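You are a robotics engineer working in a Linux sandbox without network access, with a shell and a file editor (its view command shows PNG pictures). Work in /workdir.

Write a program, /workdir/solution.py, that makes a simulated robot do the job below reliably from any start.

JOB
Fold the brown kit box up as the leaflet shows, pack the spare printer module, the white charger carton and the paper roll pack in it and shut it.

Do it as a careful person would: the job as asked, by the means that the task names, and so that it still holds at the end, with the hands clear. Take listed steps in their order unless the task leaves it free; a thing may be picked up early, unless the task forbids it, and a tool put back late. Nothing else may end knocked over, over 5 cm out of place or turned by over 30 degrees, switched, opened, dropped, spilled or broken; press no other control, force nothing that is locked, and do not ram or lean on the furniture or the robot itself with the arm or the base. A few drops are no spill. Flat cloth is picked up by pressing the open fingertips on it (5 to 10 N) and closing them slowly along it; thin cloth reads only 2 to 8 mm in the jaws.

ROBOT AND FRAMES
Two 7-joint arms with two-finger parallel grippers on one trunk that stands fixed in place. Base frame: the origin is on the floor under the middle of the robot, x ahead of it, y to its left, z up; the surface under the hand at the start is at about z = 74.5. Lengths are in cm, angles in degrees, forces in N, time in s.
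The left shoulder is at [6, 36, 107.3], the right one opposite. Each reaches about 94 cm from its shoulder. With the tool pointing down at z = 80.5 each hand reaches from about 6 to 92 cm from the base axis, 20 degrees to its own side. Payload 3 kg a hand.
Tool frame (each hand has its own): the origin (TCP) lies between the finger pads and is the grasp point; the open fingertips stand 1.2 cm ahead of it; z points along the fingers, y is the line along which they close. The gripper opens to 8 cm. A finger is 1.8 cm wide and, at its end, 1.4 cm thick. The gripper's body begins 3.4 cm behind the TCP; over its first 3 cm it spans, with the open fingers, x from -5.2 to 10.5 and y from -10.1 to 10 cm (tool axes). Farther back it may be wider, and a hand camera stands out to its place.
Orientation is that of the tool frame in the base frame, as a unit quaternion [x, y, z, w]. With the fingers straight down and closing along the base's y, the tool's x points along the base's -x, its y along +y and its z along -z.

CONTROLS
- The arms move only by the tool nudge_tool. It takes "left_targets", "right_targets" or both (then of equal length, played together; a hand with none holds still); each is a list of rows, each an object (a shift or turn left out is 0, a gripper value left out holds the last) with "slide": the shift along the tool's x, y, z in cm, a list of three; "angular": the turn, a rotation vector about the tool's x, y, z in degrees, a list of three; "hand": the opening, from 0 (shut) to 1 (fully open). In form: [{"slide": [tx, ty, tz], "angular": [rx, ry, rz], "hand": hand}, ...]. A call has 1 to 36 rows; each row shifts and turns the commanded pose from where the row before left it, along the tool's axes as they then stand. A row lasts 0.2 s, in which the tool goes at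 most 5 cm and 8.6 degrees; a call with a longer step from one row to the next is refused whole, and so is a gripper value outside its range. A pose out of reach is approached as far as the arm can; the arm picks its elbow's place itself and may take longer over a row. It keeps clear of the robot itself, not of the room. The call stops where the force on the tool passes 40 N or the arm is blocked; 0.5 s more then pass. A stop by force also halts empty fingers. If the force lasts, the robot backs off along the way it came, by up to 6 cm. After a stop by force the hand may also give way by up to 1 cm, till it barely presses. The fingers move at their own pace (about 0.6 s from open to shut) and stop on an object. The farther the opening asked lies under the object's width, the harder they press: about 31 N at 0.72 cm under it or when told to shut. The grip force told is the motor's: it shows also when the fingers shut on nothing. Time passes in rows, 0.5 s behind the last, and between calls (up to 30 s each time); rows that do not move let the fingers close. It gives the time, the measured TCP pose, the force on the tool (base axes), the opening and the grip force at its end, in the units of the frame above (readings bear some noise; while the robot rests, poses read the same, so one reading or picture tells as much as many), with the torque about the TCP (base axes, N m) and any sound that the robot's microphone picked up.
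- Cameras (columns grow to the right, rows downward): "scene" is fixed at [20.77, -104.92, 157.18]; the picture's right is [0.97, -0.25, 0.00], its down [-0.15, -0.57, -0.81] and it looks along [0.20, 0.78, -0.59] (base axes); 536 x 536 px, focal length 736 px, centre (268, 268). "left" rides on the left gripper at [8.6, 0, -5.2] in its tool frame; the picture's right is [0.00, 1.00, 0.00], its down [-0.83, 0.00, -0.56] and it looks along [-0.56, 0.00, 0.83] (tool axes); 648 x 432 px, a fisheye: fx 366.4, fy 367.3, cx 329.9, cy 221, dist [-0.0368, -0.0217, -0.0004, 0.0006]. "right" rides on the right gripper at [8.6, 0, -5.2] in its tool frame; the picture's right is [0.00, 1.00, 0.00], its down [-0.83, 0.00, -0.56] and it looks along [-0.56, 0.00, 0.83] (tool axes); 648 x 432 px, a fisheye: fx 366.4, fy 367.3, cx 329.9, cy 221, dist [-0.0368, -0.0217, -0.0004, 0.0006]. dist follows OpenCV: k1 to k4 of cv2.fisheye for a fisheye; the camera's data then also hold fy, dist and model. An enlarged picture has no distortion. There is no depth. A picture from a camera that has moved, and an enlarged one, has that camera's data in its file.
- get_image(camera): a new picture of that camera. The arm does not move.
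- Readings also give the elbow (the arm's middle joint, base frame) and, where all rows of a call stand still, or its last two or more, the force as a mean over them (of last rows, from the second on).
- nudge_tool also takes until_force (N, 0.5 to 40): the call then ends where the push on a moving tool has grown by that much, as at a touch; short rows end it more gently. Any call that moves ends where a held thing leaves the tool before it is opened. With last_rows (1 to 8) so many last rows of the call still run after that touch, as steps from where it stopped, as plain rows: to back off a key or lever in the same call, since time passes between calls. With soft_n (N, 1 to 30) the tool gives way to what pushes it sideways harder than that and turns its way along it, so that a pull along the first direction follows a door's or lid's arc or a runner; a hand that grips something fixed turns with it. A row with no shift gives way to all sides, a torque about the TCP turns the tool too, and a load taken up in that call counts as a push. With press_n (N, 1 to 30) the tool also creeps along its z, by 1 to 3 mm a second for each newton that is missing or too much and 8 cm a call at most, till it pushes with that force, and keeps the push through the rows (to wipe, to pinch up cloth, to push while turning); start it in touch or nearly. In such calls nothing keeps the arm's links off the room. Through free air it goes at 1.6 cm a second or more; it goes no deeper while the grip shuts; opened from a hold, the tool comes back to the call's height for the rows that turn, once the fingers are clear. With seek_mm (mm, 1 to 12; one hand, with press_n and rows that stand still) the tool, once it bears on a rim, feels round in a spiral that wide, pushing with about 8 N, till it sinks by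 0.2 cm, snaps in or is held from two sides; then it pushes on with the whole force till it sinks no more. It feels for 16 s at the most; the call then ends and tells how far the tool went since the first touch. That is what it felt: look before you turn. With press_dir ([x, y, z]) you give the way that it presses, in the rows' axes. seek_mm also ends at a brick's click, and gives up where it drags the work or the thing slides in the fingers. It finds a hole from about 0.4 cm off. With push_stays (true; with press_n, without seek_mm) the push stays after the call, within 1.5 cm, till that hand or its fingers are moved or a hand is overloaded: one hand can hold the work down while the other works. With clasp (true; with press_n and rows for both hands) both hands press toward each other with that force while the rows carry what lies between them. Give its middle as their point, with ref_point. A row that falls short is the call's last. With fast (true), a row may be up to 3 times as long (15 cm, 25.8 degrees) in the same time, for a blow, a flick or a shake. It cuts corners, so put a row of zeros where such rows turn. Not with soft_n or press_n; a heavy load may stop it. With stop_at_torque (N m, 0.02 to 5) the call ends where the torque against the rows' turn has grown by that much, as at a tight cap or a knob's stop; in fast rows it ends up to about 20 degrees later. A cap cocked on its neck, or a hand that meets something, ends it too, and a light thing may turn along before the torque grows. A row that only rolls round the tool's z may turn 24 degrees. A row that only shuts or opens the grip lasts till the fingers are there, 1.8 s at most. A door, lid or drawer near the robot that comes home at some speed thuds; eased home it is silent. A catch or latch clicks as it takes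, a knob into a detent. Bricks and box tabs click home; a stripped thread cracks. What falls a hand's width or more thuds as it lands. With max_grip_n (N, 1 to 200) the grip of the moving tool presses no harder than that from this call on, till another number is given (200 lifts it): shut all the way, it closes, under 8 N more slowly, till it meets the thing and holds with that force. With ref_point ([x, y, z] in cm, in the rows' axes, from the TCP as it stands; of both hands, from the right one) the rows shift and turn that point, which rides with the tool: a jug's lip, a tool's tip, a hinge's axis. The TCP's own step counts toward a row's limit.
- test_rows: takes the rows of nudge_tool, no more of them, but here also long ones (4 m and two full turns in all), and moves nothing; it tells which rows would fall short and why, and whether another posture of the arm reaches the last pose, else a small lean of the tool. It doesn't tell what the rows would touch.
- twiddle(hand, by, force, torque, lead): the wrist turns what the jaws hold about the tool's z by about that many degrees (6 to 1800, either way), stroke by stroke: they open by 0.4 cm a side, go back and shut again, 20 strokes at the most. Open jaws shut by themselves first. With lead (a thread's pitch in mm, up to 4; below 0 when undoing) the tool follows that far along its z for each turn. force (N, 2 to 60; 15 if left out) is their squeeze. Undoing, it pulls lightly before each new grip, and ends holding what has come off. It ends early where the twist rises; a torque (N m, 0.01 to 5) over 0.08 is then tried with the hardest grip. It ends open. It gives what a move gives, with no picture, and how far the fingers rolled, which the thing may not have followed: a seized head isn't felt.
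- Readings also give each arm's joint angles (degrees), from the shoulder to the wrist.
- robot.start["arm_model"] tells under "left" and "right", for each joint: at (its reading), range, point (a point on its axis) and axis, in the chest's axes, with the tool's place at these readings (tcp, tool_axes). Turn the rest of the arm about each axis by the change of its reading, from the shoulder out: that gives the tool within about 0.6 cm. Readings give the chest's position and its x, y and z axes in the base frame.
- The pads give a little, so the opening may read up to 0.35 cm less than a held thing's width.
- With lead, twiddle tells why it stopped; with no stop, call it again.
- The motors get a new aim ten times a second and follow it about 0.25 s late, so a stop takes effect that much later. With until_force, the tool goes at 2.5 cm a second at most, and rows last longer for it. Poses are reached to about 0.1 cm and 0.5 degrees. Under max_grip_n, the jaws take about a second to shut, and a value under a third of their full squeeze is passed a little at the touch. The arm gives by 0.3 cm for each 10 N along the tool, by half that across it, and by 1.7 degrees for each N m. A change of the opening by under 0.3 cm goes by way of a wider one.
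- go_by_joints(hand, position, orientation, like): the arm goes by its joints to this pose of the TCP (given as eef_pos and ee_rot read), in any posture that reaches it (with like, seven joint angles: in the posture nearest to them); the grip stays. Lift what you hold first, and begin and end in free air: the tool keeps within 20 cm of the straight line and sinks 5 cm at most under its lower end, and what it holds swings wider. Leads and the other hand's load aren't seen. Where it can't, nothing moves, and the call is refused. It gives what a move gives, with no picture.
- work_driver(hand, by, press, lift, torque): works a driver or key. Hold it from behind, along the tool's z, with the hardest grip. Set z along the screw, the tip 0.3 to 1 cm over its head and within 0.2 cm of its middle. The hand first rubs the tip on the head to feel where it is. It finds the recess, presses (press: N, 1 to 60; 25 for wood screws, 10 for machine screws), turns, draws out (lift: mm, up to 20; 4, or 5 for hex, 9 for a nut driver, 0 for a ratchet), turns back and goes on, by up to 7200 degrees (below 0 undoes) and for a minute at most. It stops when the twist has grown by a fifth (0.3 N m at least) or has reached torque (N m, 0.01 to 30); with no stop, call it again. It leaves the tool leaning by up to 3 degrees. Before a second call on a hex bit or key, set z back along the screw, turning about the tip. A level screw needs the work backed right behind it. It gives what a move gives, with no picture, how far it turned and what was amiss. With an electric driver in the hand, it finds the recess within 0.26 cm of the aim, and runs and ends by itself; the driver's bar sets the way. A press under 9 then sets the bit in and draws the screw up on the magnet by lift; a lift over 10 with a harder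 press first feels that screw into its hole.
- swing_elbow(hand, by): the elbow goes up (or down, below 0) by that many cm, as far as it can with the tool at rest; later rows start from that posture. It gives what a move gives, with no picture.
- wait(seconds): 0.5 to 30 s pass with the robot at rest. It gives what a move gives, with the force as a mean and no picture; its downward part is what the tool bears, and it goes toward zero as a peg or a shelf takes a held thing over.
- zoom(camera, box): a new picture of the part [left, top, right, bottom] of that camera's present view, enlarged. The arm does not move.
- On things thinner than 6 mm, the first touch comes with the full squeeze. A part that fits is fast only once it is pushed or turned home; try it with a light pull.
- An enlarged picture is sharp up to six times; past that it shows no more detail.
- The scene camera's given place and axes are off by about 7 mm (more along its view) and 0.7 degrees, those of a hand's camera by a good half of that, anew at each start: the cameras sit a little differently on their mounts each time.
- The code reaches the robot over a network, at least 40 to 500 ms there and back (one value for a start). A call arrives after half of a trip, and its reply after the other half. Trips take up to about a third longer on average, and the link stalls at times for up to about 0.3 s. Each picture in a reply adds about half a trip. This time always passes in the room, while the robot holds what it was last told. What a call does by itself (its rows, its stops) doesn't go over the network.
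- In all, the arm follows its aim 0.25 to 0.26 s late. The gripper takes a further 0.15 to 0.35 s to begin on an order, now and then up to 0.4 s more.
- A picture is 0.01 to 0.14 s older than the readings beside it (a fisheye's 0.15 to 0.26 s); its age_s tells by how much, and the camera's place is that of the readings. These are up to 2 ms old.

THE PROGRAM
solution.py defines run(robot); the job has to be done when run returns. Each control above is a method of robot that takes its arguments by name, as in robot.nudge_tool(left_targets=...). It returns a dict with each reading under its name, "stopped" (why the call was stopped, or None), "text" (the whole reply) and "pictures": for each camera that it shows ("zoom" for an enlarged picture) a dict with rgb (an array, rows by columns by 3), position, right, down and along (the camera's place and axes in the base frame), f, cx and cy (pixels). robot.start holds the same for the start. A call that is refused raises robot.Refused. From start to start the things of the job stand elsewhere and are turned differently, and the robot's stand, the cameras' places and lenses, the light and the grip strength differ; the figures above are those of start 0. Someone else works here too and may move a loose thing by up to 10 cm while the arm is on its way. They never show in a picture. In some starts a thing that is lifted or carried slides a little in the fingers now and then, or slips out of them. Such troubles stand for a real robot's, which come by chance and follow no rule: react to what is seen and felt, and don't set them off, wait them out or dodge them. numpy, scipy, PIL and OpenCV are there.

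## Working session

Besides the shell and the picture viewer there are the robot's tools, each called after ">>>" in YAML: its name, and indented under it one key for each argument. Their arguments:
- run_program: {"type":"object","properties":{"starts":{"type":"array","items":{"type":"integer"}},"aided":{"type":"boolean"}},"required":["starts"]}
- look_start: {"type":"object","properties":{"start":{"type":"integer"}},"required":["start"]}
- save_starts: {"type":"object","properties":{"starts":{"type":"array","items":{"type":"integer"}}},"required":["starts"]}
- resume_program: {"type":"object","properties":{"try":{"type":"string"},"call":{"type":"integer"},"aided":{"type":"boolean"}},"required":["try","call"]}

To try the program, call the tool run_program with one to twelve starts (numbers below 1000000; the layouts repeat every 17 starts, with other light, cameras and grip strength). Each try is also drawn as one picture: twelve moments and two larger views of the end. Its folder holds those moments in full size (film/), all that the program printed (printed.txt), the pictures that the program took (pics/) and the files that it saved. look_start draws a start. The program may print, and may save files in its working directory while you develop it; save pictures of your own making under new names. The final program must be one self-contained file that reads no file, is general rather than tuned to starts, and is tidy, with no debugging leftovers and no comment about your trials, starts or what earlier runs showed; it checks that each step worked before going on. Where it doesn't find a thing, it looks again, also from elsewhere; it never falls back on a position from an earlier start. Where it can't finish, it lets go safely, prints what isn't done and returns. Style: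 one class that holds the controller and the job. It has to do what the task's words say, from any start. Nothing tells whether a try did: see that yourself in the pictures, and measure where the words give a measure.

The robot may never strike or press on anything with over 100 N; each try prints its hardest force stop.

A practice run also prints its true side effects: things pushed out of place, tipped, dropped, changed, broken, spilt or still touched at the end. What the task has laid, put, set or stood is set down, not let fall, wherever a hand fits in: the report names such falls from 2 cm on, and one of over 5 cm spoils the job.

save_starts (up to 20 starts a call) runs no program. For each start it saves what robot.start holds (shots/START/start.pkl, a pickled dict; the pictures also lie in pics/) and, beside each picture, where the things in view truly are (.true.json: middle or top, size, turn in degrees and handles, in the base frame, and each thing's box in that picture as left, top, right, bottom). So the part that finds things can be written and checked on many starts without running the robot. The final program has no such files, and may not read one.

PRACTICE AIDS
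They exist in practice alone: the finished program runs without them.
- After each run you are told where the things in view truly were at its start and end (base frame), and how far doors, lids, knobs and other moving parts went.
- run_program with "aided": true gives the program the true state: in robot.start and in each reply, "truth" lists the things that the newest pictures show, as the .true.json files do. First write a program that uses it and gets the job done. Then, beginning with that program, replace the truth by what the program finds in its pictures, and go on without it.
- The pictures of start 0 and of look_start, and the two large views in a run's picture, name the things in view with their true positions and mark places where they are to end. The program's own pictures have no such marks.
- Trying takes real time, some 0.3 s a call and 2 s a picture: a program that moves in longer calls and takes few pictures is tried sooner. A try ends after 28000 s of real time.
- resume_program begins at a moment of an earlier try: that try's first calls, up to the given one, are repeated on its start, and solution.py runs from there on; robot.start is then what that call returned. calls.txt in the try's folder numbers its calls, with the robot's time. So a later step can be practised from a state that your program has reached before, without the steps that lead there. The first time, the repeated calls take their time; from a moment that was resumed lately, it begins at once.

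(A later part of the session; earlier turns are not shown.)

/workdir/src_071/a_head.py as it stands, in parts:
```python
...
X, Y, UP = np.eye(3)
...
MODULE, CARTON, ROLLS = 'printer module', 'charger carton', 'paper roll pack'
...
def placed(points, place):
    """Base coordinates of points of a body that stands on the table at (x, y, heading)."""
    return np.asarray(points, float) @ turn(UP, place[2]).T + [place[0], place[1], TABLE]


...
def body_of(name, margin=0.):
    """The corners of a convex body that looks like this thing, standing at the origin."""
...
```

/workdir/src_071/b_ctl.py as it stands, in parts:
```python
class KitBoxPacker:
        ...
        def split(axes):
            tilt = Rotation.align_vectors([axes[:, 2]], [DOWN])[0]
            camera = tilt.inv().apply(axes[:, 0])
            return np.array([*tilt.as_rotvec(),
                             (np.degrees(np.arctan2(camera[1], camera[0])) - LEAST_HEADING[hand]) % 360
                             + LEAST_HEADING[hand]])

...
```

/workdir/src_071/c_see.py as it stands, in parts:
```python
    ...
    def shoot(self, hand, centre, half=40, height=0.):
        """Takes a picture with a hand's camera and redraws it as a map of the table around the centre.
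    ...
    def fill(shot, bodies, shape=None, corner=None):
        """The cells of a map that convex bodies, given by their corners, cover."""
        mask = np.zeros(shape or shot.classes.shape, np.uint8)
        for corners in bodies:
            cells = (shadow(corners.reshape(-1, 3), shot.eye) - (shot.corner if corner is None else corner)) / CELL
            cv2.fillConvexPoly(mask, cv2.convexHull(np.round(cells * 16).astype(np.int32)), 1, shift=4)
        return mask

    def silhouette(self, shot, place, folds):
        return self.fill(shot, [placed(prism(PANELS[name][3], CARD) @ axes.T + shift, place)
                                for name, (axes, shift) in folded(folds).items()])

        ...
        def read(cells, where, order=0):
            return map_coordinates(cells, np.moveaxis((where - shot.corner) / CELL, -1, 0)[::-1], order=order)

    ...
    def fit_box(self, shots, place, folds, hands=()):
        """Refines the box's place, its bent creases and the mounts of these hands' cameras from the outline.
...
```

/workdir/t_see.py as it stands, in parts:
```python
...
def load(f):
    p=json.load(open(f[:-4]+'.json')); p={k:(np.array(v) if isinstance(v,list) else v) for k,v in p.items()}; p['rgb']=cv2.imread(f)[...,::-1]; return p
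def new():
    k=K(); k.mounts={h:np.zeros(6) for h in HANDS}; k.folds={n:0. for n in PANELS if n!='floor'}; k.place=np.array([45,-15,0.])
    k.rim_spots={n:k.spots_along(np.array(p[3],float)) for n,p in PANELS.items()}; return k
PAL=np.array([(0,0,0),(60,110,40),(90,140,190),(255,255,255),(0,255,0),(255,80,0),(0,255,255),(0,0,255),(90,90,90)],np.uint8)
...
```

View /workdir/pics/v.png

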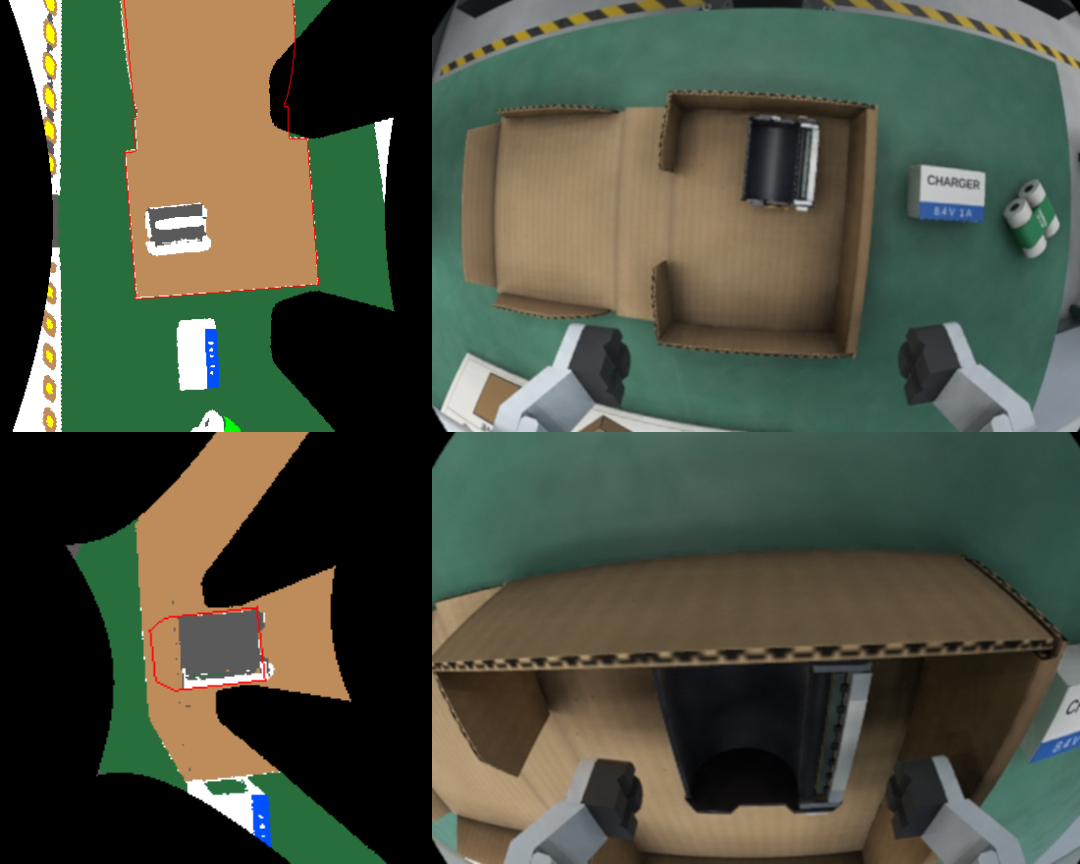

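```bash
cd /workdir; grep -n 'locate\|^   #' runs/072_start22/log.txt | cut -c1-220 | tail -22; cat > t_sh.py <<'E'
import glob,re,collections,numpy as np
S=collections.defaultdict(list)
for f in sorted(glob.glob('runs/07[0-9]_start*/log.txt')):
    step=None; hand=None
    for l in open(f):
        if l.startswith('=='): step=l[3:].split(' at ')[0]
        m=re.search(r'locate (\w+) .* share ([\d.]+)',l)
        if m: S[step].append(float(m[2]))
for k,v in S.items(): print(k,len(v),np.round(np.sort(v)[:8],2),np.median(v))
E
python3 t_sh.py
```

```text
196:   #164 and lock the front wall  [0.   0.09 0.29] 90 | fw=90 iw=97 lbe=-23 lfe=90 ls=91 rbe=-24 rfe=90 rs=90 wt=82
209:   locate True [ 42.15 -15.91  -7.69] share 1.00 fw=90 ns=90 nbe=85 nfe=90 fs=91 fbe=-25 ffe=89
210:   #175 the near back ear  [-0.05 -0.01  0.31] 85 | fw=90 iw=97 lbe=-23 lfe=90 ls=91 rbe=86 rfe=90 rs=90 wt=82
223:   locate True [ 42.27 -16.02  -7.3 ] share 1.00 fw=90 ns=90 nbe=85 nfe=90 fs=91 fbe=84 ffe=89
224:   #186 the far back ear  [-0.03 -0.02  0.7 ] 84 | fw=90 iw=98 lbe=84 lfe=90 ls=91 rbe=86 rfe=90 rs=90 wt=83
231:   locate True [42.93 -7.83 -5.52] share 0.99 fw=90 ns=90 nbe=85 nfe=90 fs=91 fbe=84 ffe=89
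251:   locate True [43.22 -8.06 -4.78] share 0.99 fw=90 bw=8 l=-0 ns=90 nbe=85 nfe=90 fs=91 fbe=84 ffe=89
252:   #210 the back wall  [ 0.02 -0.06  0.22] 8 -0 | bw=3 fw=90 iw=96 lbe=84 lfe=90 ls=90 l=6 rbe=86 rfe=90 rs=90 wt=85
272:   locate True [42.8  -7.98 -6.04] share 1.00 fw=90 bw=2 l=3 ns=90 nbe=85 nfe=90 fs=91 fw=91 fbe=84 ffe=89
273:   #228 the far wing  [-0.1   0.02 -0.04] 91 | fw=90 iw=95 lbe=84 lfe=90 llw=91 ls=90 l=5 rbe=86 rfe=90 rs=90 wt=86
280:   locate True [49.92 -1.83 -4.69] share 1.00 fw=90 bw=6 l=-2 ns=90 nbe=85 nfe=90 fs=91 fw=91 fbe=84 ffe=89
292:   locate True [49.99 -1.79 -4.17] share 1.00 fw=90 bw=2 l=5 f=60 ns=90 nbe=85 nfe=90 fs=91 fw=91 fbe=84 ffe=89
293:   #244 the flap  [-0.01  0.01 -0.17] 60 | fw=90 iw=95 lbe=84 lfe=90 llw=90 ls=90 l=7 lf=58 rbe=86 rfe=90 rs=90 wt=85
310:   locate False [49.99 -1.79 -4.17] share 0.31 fw=90 bw=2 l=5 f=60 ns=90 nw=92 nbe=85 nfe=90 fs=91 fw=91 fbe=84 ffe=89
313:   locate True [50.24 -1.92 -3.71] share 0.93 fw=90 bw=9 l=-2 f=60 ns=90 nw=109 nbe=85 nfe=90 fs=91 fw=91 fbe=84 ffe=89
314:   #261 the near wing  [-0.16 -0.02 -0.71] 109 | fw=90 iw=95 lbe=84 lfe=90 llw=90 ls=90 l=5 lf=58 rbe=86 rfe=90 rlw=93 rs=90 wt=86
321:   locate True [49.79 -1.78 -4.34] share 0.89 fw=90 bw=14 l=-8 f=60 ns=90 nw=109 nbe=85 nfe=90 fs=91 fw=91 fbe=84 ffe=89
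335:   locate True [49.79 -1.78 -4.37] share 0.91 fw=90 bw=13 l=-8 f=60 ns=90 nw=109 nbe=85 nfe=90 fs=91 fw=91 fbe=84 ffe=89
357:   locate False [49.79 -1.78 -4.37] share 0.81 fw=90 bw=13 l=-8 f=60 ns=90 nw=109 nbe=85 nfe=90 fs=91 fw=91 fbe=84 ffe=89
372:   locate True [49.83 -1.8  -4.34] share 0.92 fw=90 bw=13 l=-8 f=60 ns=90 nw=109 nbe=85 nfe=90 fs=91 fw=91 fbe=84 ffe=89
386:   locate True [49.87 -1.75 -4.49] share 0.93 fw=90 bw=12 l=-6 f=60 ns=90 nw=109 nbe=85 nfe=90 fs=91 fw=91 fbe=84 ffe=89
387:   #315 the printer module FAILED [-0.13  0.05 -0.49]  | fw=90 iw=94 lbe=84 lfe=90 llw=90 ls=90 l=5 lf=58 rbe=86 rfe=90 rlw=93 rs=90 wt=85
fold the near side 32 [0.92 0.92 0.93 0.94 0.94 0.94 0.95 0.96] 1.0
fold the far side 30 [0.91 0.92 0.93 0.94 0.94 0.95 0.96 0.97] 0.985
fold the far front ear 18 [0.92 0.92 0.93 0.93 0.93 0.94 0.95 0.96] 0.98
fold the near front ear 17 [0.97 0.98 0.98 0.98 0.99 0.99 0.99 1.  ] 1.0
fold and lock the front wall 32 [0. 0. 0. 0. 0. 0. 0. 0.] 0.0
fold the near back ear 14 [1. 1. 1. 1. 1. 1. 1. 1.] 1.0
fold the far back ear 14 [0.98 0.99 0.99 0.99 0.99 0.99 0.99 1.  ] 0.995
fold the back wall 29 [0.99 0.99 0.99 0.99 0.99 0.99 0.99 0.99] 0.99
fold the far wing 14 [0.98 0.99 0.99 0.99 0.99 0.99 1.   1.  ] 1.0
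fold the flap 28 [0.99 0.99 0.99 0.99 0.99 0.99 0.99 0.99] 1.0
fold the near wing 15 [0.31 0.93 0.98 0.99 0.99 0.99 0.99 0.99] 0.99
pack the printer module 34 [0.4  0.45 0.81 0.89 0.91 0.92 0.93 0.99] 1.0
pack the charger carton 14 [0.99 0.99 0.99 0.99 0.99 1.   1.   1.  ] 1.0
pack the paper roll pack 13 [0.99 0.99 0.99 1.   1.   1.   1.   1.  ] 1.0
shut the lid 39 [0.88 0.91 0.96 0.96 0.97 0.97 0.99 0.99] 1.0
clear the work area 2 [1. 1.] 1.0
```

```bash
cd /workdir; grep -n '==' runs/072_start17/log.txt | tr '\n' ';'; echo; grep -n -B12 -A8 'FSl40\|passed its limit' runs/072_start17/log.txt | cut -c1-330; grep -n -B8 -A3 'TROUBLE' runs/072_start30/log.txt | cut -c1-260
```

```text
1:== find the blank at 0;16:== clear the work area at 11;45:== fold the near side at 30;69:== fold the far side at 51;106:== fold the far front ear at 84;136:== fold the near front ear at 110;166:== fold and lock the front wall at 136;209:== fold the near back ear at 176;223:== fold the far back ear at 187;237:== fold the back wall at 198;290:== fold the far wing at 246;310:== fold the flap at 263;330:== fold the near wing at 279;348:== pack the printer module at 294;381:== pack the charger carton at 319;403:== pack the paper roll pack at 335;425:== shut the lid at 351;
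337-#286 671 pinch_over:1217<fold_wing:1230 r[-10.   -21.42   5.26] F[-0.3  0.  -0. ] o4.99 box[0.  0.2 1.1] -0 bw=-8 fw=90 iw=90 lbe=82 lfe=90 llw=94 ls=89 l=10 lf=56 rbe=87 rfe=90 rlw=60 rs=90 wt=90
338-#287 672 pinch_over:1218<fold_wing:1230 l[-4.75  7.71  2.18] F[0.2 0.6 0.4] o0.93 box[0.1 0.2 0.2] 1 fw=90 iw=90 lbe=82 lfe=90 llw=94 ls=89 l=10 lf=56 rbe=87 rfe=90 rlw=60 rs=90 wt=90
339-#288 674 press_down:359<fold_wing:1233 l[-4.72  7.68  1.98] F[-5.6  4.4 22.5] o0.93 box[0.2 0.1 0.1] 1 fw=90 iw=90 lbe=82 lfe=90 llw=94 ls=89 l=10 lf=56 rbe=87 rfe=90 rlw=60 rs=90 wt=90
340-#289 677 fold_wing:1234<attempt:1374 r[ -4.56 -22.13   4.02] F[-4.1 -2.7  0.5] o5.09 box[0.5 0.3 0.2] 2 bw=-1 fw=90 iw=90 lbe=82 lfe=90 llw=94 ls=89 l=7 lf=56 rbe=87 rfe=90 rlw=112 rs=90 wt=90
341-#290 682 fold_wing:1235<attempt:1374 r[ -2.32 -22.1    2.17] F[-3.1 -0.5  2.9] o5.06 box[0.7 0.4 0.2] 4 bw=-1 fw=90 iw=90 lbe=82 lfe=90 llw=94 ls=89 l=1 lf=56 rbe=87 rfe=90 rlw=160 rs=90 wt=90
342-#291 684 fold_wing:1236<attempt:1374 r[ -7.15 -22.21  13.  ] F[ 0.8 -0.5  0.9] o5.0 box[0.6 0.3 0.2] 3 bw=-1 fw=90 iw=90 lbe=82 lfe=90 llw=94 ls=89 l=6 lf=55 rbe=87 rfe=90 rlw=90 rs=90 wt=91
343-#292 688 look:675<look_at_box:686 r[  2.14 -16.13  29.11] F[-0.3 -0.3  0.4] o7.98 box[0.5 0.2 0.2] 3 fw=90 iw=90 lbe=81 lfe=90 llw=94 ls=89 l=6 lf=55 rbe=87 rfe=90 rlw=90 rs=90 wt=91
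344-#293 690 untwist:337<look:676 
345-#294 0 shoot:393<look:677 
346-   locate True [50.51 -1.67 -1.69] share 1.00 fw=91 bw=-0 l=7 f=59 ns=90 nw=90 nbe=85 nfe=90 fs=90 fw=95 fbe=84 ffe=89
347-   #294 the near wing  [-0.09 -0.07  0.31] 90 | fw=90 iw=90 lbe=81 lfe=90 llw=94 ls=89 l=6 lf=55 rbe=87 rfe=90 rlw=90 rs=90 wt=91
348-== pack the printer module at 294
349:#295 692 relax:1124<release:1128 l[-4.69  7.65  1.96] F[0.1 0.8 3.9] o0.93 box[-0.  -0.   0.2] -0 fw=90 iw=90 lbe=81 lfe=90 llw=94 ls=89 l=6 lf=55 rbe=87 rfe=90 rlw=90 rs=90 wt=91 STOP stopped in row 2 (left hand): the force on the tool passed its limit at 40 N (the readings are from after the stop); the commanded pose is no
350:   TROUBLE "solution.py", line 285, in go | "solution.py", line 242, in move | raise RuntimeError(stopped) | RuntimeError: stopped in row 2 (left hand): the force on the tool passed its limit at 40 N (the readings are from after the stop); the commanded pose is now the measured one
351-#296 693 relax:1124<release:1128 l[-4.64  7.62  2.11] F[-0.1  0.4  0.2] o0.93 box[ 0.1 -0.   0.2] -0 fw=90 iw=90 lbe=81 lfe=90 llw=94 ls=89 l=6 lf=55 rbe=87 rfe=90 rlw=90 rs=90 wt=91
352-#297 695 grip:296<release:1129 l[-4.64  7.62  2.11] F[ 0.2 -0.2 -0.1] o3.22 box[ 0.1 -0.   0.1] -0 fw=89 iw=89 lbe=81 lfe=90 llw=94 ls=89 l=6 lf=55 rbe=87 rfe=90 rlw=90 rs=90 wt=90
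353-#298 697 unpin:364<let_go:382 l[-4.74  7.67  2.89] F[ 0.5 -0.8  0.4] o3.22 box[ 0.1 -0.   0.1] -0 fw=89 iw=89 lbe=81 lfe=90 llw=94 ls=89 l=6 lf=55 rbe=87 rfe=90 rlw=90 rs=90 wt=90
354-#299 698 let_go:383<recover:1385 l[-4.8   7.74  8.02] F[-0.5  0.2 -0.2] o3.22 box[ 0.1 -0.   0.1] -0 fw=89 iw=89 lbe=81 lfe=90 llw=94 ls=89 l=6 lf=55 rbe=87 rfe=90 rlw=90 rs=90 wt=90
355-#300 701 let_go:384<recover:1385 l[-7.53 31.53 25.84] F[-0.2  0.7  0.2] o3.22 r[ -5.14 -46.52  26.18] F[-0.2 -0.3  0. ] o7.98 box[ 0.1 -0.   0.1] -0 fw=89 iw=89 lbe=81 lfe=90 llw=94 ls=89 l=8 lf=55 rbe=87 rfe=90 rlw=90 rs=90 wt=90
356-#301 705 look:675<look_at_box:686 l[-7.42 31.49 26.12] F[-0.2 -0.3  0.1] o3.22 r[ 1.85 -6.96 28.72] F[0.2 0.5 0.3] o7.98 box[ 0.1 -0.   0.1] -0 fw=89 iw=89 lbe=81 lfe=90 llw=94 ls=89 l=8 lf=55 rbe=87 rfe=90 rlw=90 rs=90 wt=90
357-#302 0 shoot:393<look:677 
358-   locate True [50.55 -1.76 -2.38] share 1.00 fw=91 bw=3 l=4 f=59 ns=90 nw=90 nbe=85 nfe=90 fs=90 fw=95 fbe=84 ffe=89
42-   find printer module [66.57 -0.79 30.75] true [([66.5, -0.6, 76.1], 25.0, 0)]
43-#30 64 look:675<look_at_thing:748 l[13.78 23.37 18.3 ] F[ 0.7 -0.2 -0.3] o7.97 r[  4.42 -29.05  25.99] F[-0.3  0.3 -0. ] o7.99 box[0.1 0.  0.1] -0 
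44-#31 0 shoot:393<look:677 
45-   find printer module [66.44 -0.65 27.4 ] true [([66.5, -0.6, 76.1], 25.0, 0)]
46-#32 68 pick:812<put_aside:870 l[19.08 21.25  6.12] F[0.2 0.  1.2] o7.17 box[0.1 0.  0.1] -0 
47-#33 69 pick:812<put_aside:870 l[19.3  21.13  5.31] F[-0.1  0.2  0.3] o7.17 box[0.1 0.  0.1] -0 
48-#34 0 shoot:393<shift_of:801 
49-   shift printer module [ 0.32  0.67 88.94] true [array([0.06, 0.05])]
50:   TROUBLE "solution.py", line 870, in put_aside | "solution.py", line 814, in pick | raise RuntimeError(f'the {name} is no longer where it was seen') | RuntimeError: the printer module is no longer where it was seen
51-#35 71 unpin:364<let_go:382 l[19.35 21.19  6.22] F[ 0.4  0.2 -0.1] o7.17 box[0.1 0.  0.1] -0 
52-#36 73 let_go:383<recover:1385 l[19.44 21.23 11.17] F[-1.1  0.2  0.6] o7.17 box[0.1 0.  0.1] -0 
53-#37 77 let_go:384<recover:1385 l[-7.67 47.95 25.95] F[-0.7  0.4 -0.1] o7.17 r[  4.47 -29.02  25.92] F[-0.3  0.   0.2] o7.99 box[0.1 0.  0.1] -0 
```

```bash
cd /workdir; sed -n 305,314p runs/072_start22/log.txt | cut -c1-220; for f in runs/072_start22/pics/3[01]*_right.png; do echo $f $(python3 -c "import json;print(json.load(open('${f%.png}.json'))['position'])"); done;  for f in runs/072_start30/pics/0[2-6]*_left.png; do echo $f $(python3 -c "import json;print(json.load(open('${f%.png}.json'))['position'])"); done; grep -n 'locate False' runs/072_start30/log.txt runs/07[01]*/log.txt | grep -v 'share 0.00' | cut -c1-200
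```

```text
#255 619 fold_wing:1235<attempt:1374 r[ -2.12 -22.03   2.35] F[-1.1 -0.8  2.1] o5.03 box[ 0.4 -0.1  0.2] 1 bw=-2 fw=90 iw=95 lbe=84 lfe=90 llw=90 ls=90 l=1 lf=58 rbe=86 rfe=90 rlw=165 rs=90 wt=86
#256 622 fold_wing:1236<attempt:1374 r[ -7.24 -22.06  13.16] F[-0.3  0.6 -0.5] o4.99 box[ 0.4 -0.1  0.2] 1 bw=-2 fw=90 iw=95 lbe=84 lfe=90 llw=90 ls=90 l=5 lf=58 rbe=86 rfe=90 rlw=93 rs=90 wt=86
#257 625 look:675<look_at_box:686 r[  2.06 -16.    28.87] F[-0.1  0.3  0.4] o7.97 box[ 0.4 -0.1  0.2] 1 fw=90 iw=95 lbe=84 lfe=90 llw=90 ls=90 l=5 lf=58 rbe=86 rfe=90 rlw=93 rs=90 wt=86
#258 628 untwist:337<look:676 
#259 0 shoot:393<look:677 
   locate False [49.99 -1.79 -4.17] share 0.31 fw=90 bw=2 l=5 f=60 ns=90 nw=92 nbe=85 nfe=90 fs=91 fw=91 fbe=84 ffe=89
#260 632 look:675<look_at_box:686 r[  1.17 -15.07  37.05] F[0.1 0.2 0.3] o7.97 box[ 0.4 -0.1  0.2] 1 fw=90 iw=95 lbe=84 lfe=90 llw=90 ls=90 l=5 lf=58 rbe=86 rfe=90 rlw=93 rs=90 wt=86
#261 0 shoot:393<look:677 
   locate True [50.24 -1.92 -3.71] share 0.93 fw=90 bw=9 l=-2 f=60 ns=90 nw=109 nbe=85 nfe=90 fs=91 fw=91 fbe=84 ffe=89
   #261 the near wing  [-0.16 -0.02 -0.71] 109 | fw=90 iw=95 lbe=84 lfe=90 llw=90 ls=90 l=5 lf=58 rbe=86 rfe=90 rlw=93 rs=90 wt=86
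runs/072_start22/pics/304_right.png [45.98, -17.97, 112.19]
runs/072_start22/pics/306_right.png [46.02, -19.72, 120.4]
runs/072_start22/pics/311_right.png [47.13, -8.92, 112.32]
runs/072_start30/pics/022_left.png [38.45, 9.11, 84.86]
runs/072_start30/pics/037_left.png [35.97, 13.85, 120.05]
runs/072_start30/pics/039_left.png [54.3, 6.7, 98.62]
runs/072_start30/pics/043_left.png [58.88, -4.7, 85.1]
runs/072_start30/pics/052_left.png [36.27, 13.78, 119.87]
runs/072_start30/pics/055_left.png [54.19, 6.68, 98.59]
runs/072_start30/pics/059_left.png [58.76, -4.57, 85.27]
runs/072_start30/log.txt:348:   locate False [50.28 -1.79 -3.26] share 0.45 fw=91 bw=3 l=1 f=62 ns=91 nw=95 nbe=85 nfe=90 fs=90 fw=94 fbe=84 ffe=89
runs/070_start8/log.txt:344:   locate False [50.44 -1.79 -3.23] share 0.40 fw=90 bw=3 l=4 f=59 ns=91 nw=89 nbe=85 nfe=89 fs=90 fw=96 fbe=84 ffe=89
```

```bash
cd /workdir; cat > t_22.py <<'E'
import pickle
exec(open('t_see.py').read().split("if __name__")[0])
class FakeRobot:
    def get_image(s,camera): return {'pictures':{camera:s.p}}
d='runs/072_start22'
st=pickle.load(open(d+'/state_244.pkl','rb'))[0]
k=new(); k.__dict__.update(st); k.robot=FakeRobot()
k.folds['near wing']=92
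ims=[]
for f in ('304','306'):
    k.robot.p=load(d+f'/pics/{f}_right.png'); k.reply={'right_opening':8}
    shot=k.shoot('right',placed((0,-16,0),k.place),40)
    place,folds,_,share=k.fit_box([shot],k.place,k.folds); print(place,share,folds['near wing'])
    im=PAL[shot.classes].copy(); cv2.drawContours(im,cv2.findContours(k.silhouette(shot,place,folds),0,1)[0],-1,(0,0,255),1)
    ims.append(cv2.hconcat([cv2.resize(im[100:540,100:540],(432,432)),k.robot.p['rgb'][...,::-1].copy()]))
d='runs/072_start30'
st=pickle.load(open(d+'/state_11.pkl','rb'))[0]; k.__dict__.update(st)
k.robot.p=load(d+'/pics/043_left.png'); k.reply={'left_opening':7.2}
place=np.array([66.44,-0.65,27.4])
shot=k.shoot('left',place,16,3.2)
im=PAL[shot.classes].copy(); cv2.drawContours(im,cv2.findContours(k.fill(shot,[placed(body_of(MODULE,.3)-3.2*UP,place)]),0,1)[0],-1,(0,0,255),1)
ims.append(cv2.hconcat([cv2.resize(im,(432,432)),k.robot.p['rgb'][...,::-1].copy()]))
cv2.imwrite('pics/v.png',cv2.vconcat(ims))
E
python3 t_22.py
```

```text
[50.44 -1.94 -4.21] 0.3269230769230769 92.0
[49.99 -1.79 -4.17] 0.14358974358974358 92.0
```

View /workdir/pics/v.png

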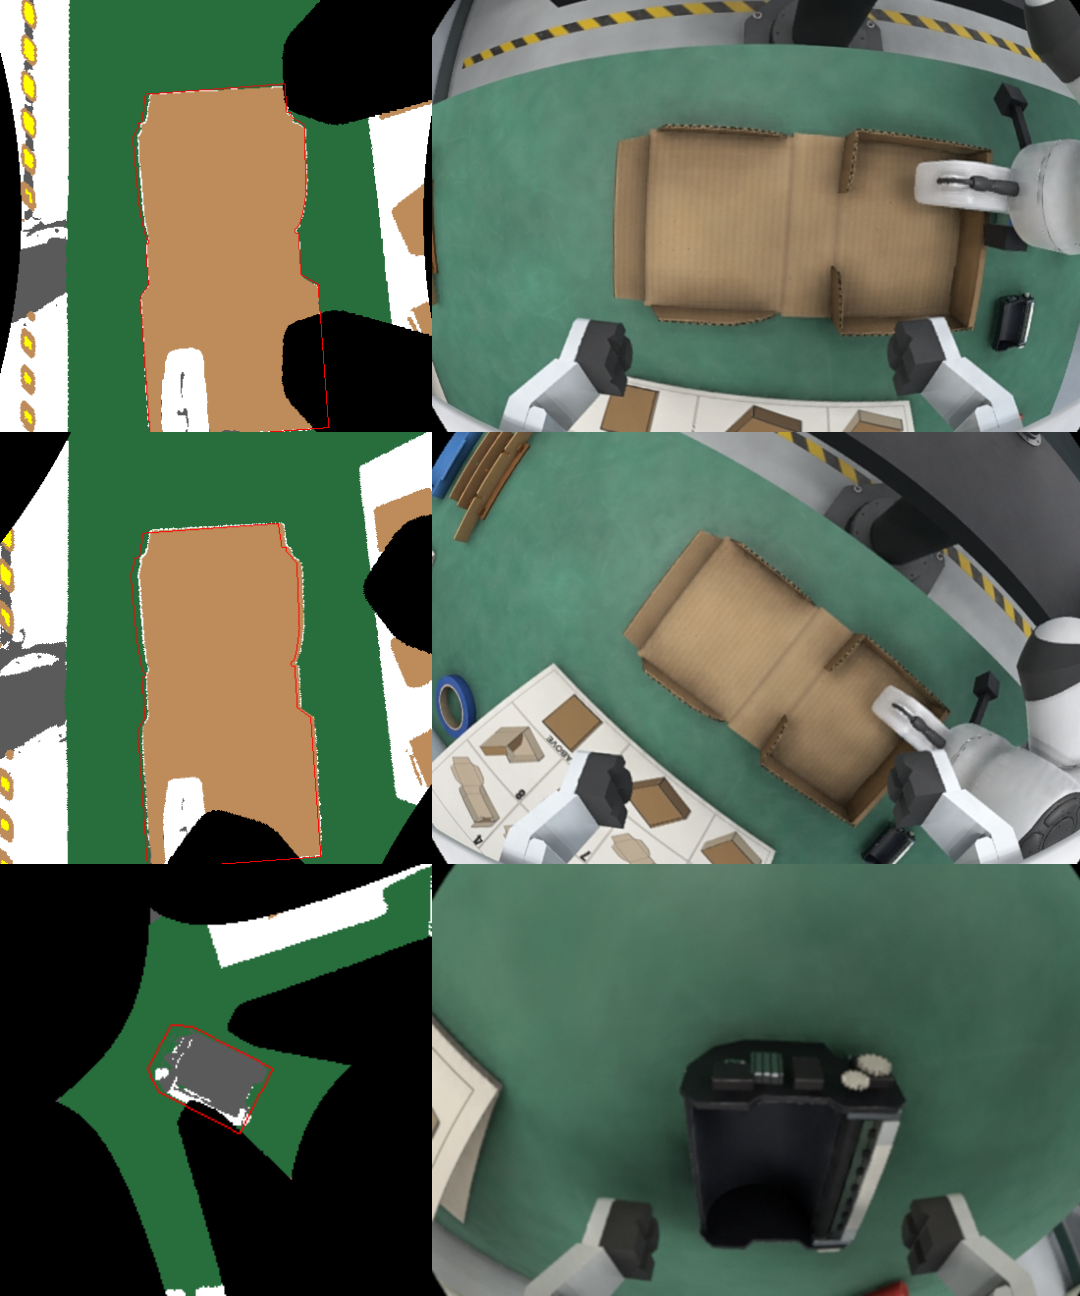

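```bash
cd /workdir; grep -h 'raise_back_wall.*<fold_back_wall' runs/07*/log.txt runs/06[6-9]*/log.txt | grep -v '^$' | awk '{print}' | sed -e 's/.*r\[\([^]]*\)\] F\[\([^]]*\)\].* bw=\(-\?[0-9]*\).* l=\(-\?[0-9]*\).*/\1 | \2 | \3 \4/' | awk -F'|' '{split($1,a," "); if (a[3]<9) print}' | head -40; grep -n 'raise_back_wall' runs/072_start17/log.txt | cut -c1-200; cat t_loc.py
```

```text
 4.54 -8.3   8.95 | -2.8 -4.   2.7 | 90 19
 -0.62 -11.41   8.68 |  0.5 -1.   0.1 | 76 7
 -0.5  -11.26   8.56 |  0.1 -1.5 -1.5 | 77 7
 -0.59 -11.38   8.76 | -0.4 -1.1  0.  | 77 5
 -0.56 -11.54   8.4  | -0.  -1.8 -0.5 | 74 7
252:#212 481 raise_back_wall:1181<fold_back_wall:1193 r[  4.48 -11.73  13.37] F[-1.7 -1.4  0.7] o6.01 box[0.3 0.  0.2] 1 bw=54 fw=90 iw=96 lbe=87 lfe=90 ls=89 l=41 lf=1 rbe=88 rfe=90 rs=90 wt=84
253:#213 489 raise_back_wall:1181<fold_back_wall:1193 r[ 4.61 -8.33  9.36] F[-1.1 -1.3  1. ] o6.01 box[ 0.3 -0.1  0.2] 0 bw=81 fw=90 iw=96 lbe=89 lfe=90 ls=89 l=37 lf=1 rbe=88 rfe=90 rs=90 wt=85
254:#214 492 raise_back_wall:1181<fold_back_wall:1193 r[ 3.02 -7.61  9.41] F[-0.6 -0.7  0.7] o6.0 box[ 0.3 -0.1  0.2] 0 bw=86 fw=90 iw=95 lbe=89 lfe=90 ls=89 l=35 lf=1 rbe=89 rfe=90 rs=90 wt=85
276:#235 545 raise_back_wall:1181<fold_back_wall:1193 r[  4.34 -11.78  13.51] F[-0.8 -1.   1.3] o6.01 box[0.1 0.1 0.2] 1 bw=59 fw=90 iw=95 lbe=87 lfe=90 ls=89 l=32 lf=1 rbe=88 rfe=90 rs=90 wt=86
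277:#236 553 raise_back_wall:1181<fold_back_wall:1193 r[ 4.3  -8.32  9.47] F[ 0.1 -1.5  0.3] o6.01 box[ 0.1 -0.   0.2] -0 bw=83 fw=90 iw=94 lbe=89 lfe=90 ls=89 l=32 lf=1 rbe=88 rfe=90 rs=90 wt=87
278:#237 556 raise_back_wall:1181<fold_back_wall:1193 r[ 2.76 -7.59  9.83] F[ 0.7 -1.   0.5] o5.97 box[ 0.1 -0.   0.2] -0 bw=86 fw=90 iw=94 lbe=89 lfe=90 ls=89 l=32 lf=1 rbe=89 rfe=90 rs=90 wt=87
439:#364 834 raise_back_wall:1181<shut:1315 r[  4.3  -11.58  11.25] F[-0.7 -1.5  0.6] o5.98 box[0.2 0.  0.2] 0 bw=59 fw=89 iw=88 lbe=87 lfe=90 llw=94 ls=89 l=36 lf=54 rbe=87 rfe=90 rlw=90 rs=90 wt=91
440:#365 841 raise_back_wall:1181<shut:1315 r[ 4.6  -6.36  9.77] F[-0.9 -1.8  1.7] o5.98 box[0.2 0.1 0.1] 0 bw=90 fw=89 iw=88 lbe=90 lfe=90 llw=94 ls=89 l=37 lf=54 rbe=87 rfe=90 rlw=90 rs=90 wt=91
441:#366 844 raise_back_wall:1181<shut:1315 r[ 3.05 -5.81  9.98] F[ 0.7 -0.7  0.9] o5.98 box[0.2 0.1 0.1] 0 bw=90 fw=89 iw=88 lbe=90 lfe=90 llw=94 ls=89 l=39 lf=53 rbe=87 rfe=90 rlw=90 rs=90 wt=91
import glob,json,re,pickle
exec(open('t_see.py').read().split("if __name__")[0])
class FakeRobot:
    def get_image(s,camera): return {'pictures':{camera:s.p}}
d='runs/068_start7'
st=sorted(glob.glob(d+'/state_*.pkl'),key=lambda f:int(re.findall(r'\d+',f)[-1]))[-1]
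ims=[]
for f in sorted(glob.glob(d+'/pics/*_right.png'))[-8:]:
    k=new(); k.__dict__.update(pickle.load(open(st,'rb'))[0]); k.robot=FakeRobot(); k.robot.p=load(f); k.reply={'right_opening':8}
    k.place=np.array([50.12,-1.91,-4.25]); k.folds.update({'back wall':89.,'lid':60.})
    shot=k.shoot('right',placed((0,-7,0),k.place)); t=time.time()
    ok=k.locate(shot,'back wall','lid','flap')
    print(f,ok,k.place,'%.2f'%k.fit_box([shot],k.place,k.folds)[3],[round(k.folds[n]) for n in ('back wall','lid','flap')],'%.1f'%(time.time()-t))
    im=PAL[shot.classes].copy(); cv2.drawContours(im,cv2.findContours(k.silhouette(shot,k.place,k.folds),0,1)[0],-1,(0,0,255),1); ims.append(cv2.hconcat([cv2.resize(im,(256,256),interpolation=cv2.INTER_AREA),cv2.resize(k.robot.p['rgb'][...,::-1].copy(),(384,256))]))
cv2.imwrite('pics/v.png',cv2.vconcat([cv2.hconcat([ims[a],ims[b]]) for a,b in ((1,2),(3,7))]))
```

```bash
cd /workdir; python3 - <<'E'
import glob,re,numpy as np
for f in sorted(glob.glob('runs/06[7-9]*/log.txt')+glob.glob('runs/07*/log.txt')):
    L=open(f).read().split('\n')
    for i,l in enumerate(L):
        if 'raise_back_wall' in l and '<fold_back_wall' in l and 'raise_back_wall' not in L[i+1]:
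            F=np.array(re.search(r'F\[(.*?)\]',l)[1].split(),float)
            print(f[5:-8],F,round(np.linalg.norm(F),1),re.findall(r' (bw=-?\d+| ?l=-?\d+)',l), end=' ; ')
            for m in L[i+1:i+14]:
                if 'the back wall' in m and '|' in m: print(re.findall(r' (bw=-?\d+| ?l=-?\d+)',m))
E
```

```text
068_start4 [-2.1 -2.7  1.5] 3.7 ['bw=90', 'l=25'] ; ['bw=3', 'l=4']
068_start5 [-2.7 -3.3  1.9] 4.7 ['bw=90', 'l=28'] ; ['bw=3', 'l=5']
068_start7 [-2.2 -3.1  1.5] 4.1 ['bw=90', 'l=28'] ; ['bw=3', 'l=5']
069_start10 [-2.  -2.4  1.4] 3.4 ['bw=90', 'l=28'] ; ['bw=3', 'l=5']
069_start7 [-2.2 -3.1  1.8] 4.2 ['bw=90', 'l=28'] ; ['bw=3', 'l=5']
070_start11 [-3.3 -3.7  2.1] 5.4 ['bw=90', 'l=29'] ; ['bw=3', 'l=6']
070_start14 [-1.9 -2.7  1.2] 3.5 ['bw=90', 'l=26'] ; ['bw=3', 'l=5']
070_start8 [-2.1 -3.   1.6] 4.0 ['bw=90', 'l=28'] ; ['bw=3', 'l=5']
070_start9 [-1.5 -2.4  1. ] 3.0 ['bw=90', 'l=26'] ; ['bw=3', 'l=5']
071_start13 [-2.3 -2.7  1.5] 3.9 ['bw=90', 'l=28'] ; ['bw=3', 'l=5']
071_start15 [-2.2 -2.7  1.5] 3.8 ['bw=90', 'l=28'] ; ['bw=3', 'l=6']
071_start16 [-3.1 -4.6  2.2] 6.0 ['bw=90', 'l=28'] ; ['bw=3', 'l=5']
071_start6 [-2.2 -2.8  1.1] 3.7 ['bw=90', 'l=24'] ; ['bw=3', 'l=4']
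072_start17 [-0.6 -0.7  0.7] 1.2 ['bw=86', 'l=35'] ; 072_start17 [ 0.7 -1.   0.5] 1.3 ['bw=86', 'l=32'] ; ['bw=3', 'l=8']
072_start19 [-1.9 -2.7  1.5] 3.6 ['bw=90', 'l=28'] ; ['bw=3', 'l=6']
072_start20 [-2.7 -3.1  1.8] 4.5 ['bw=90', 'l=27'] ; ['bw=3', 'l=5']
072_start22 [-3.2 -4.1  2.6] 5.8 ['bw=90', 'l=28'] ; ['bw=3', 'l=6']
072_start29 [-1.8 -3.1  1.3] 3.8 ['bw=90', 'l=27'] ; ['bw=3', 'l=5']
072_start30 [-2.4 -2.6  1.5] 3.8 ['bw=90', 'l=28'] ; ['bw=3', 'l=6']
```

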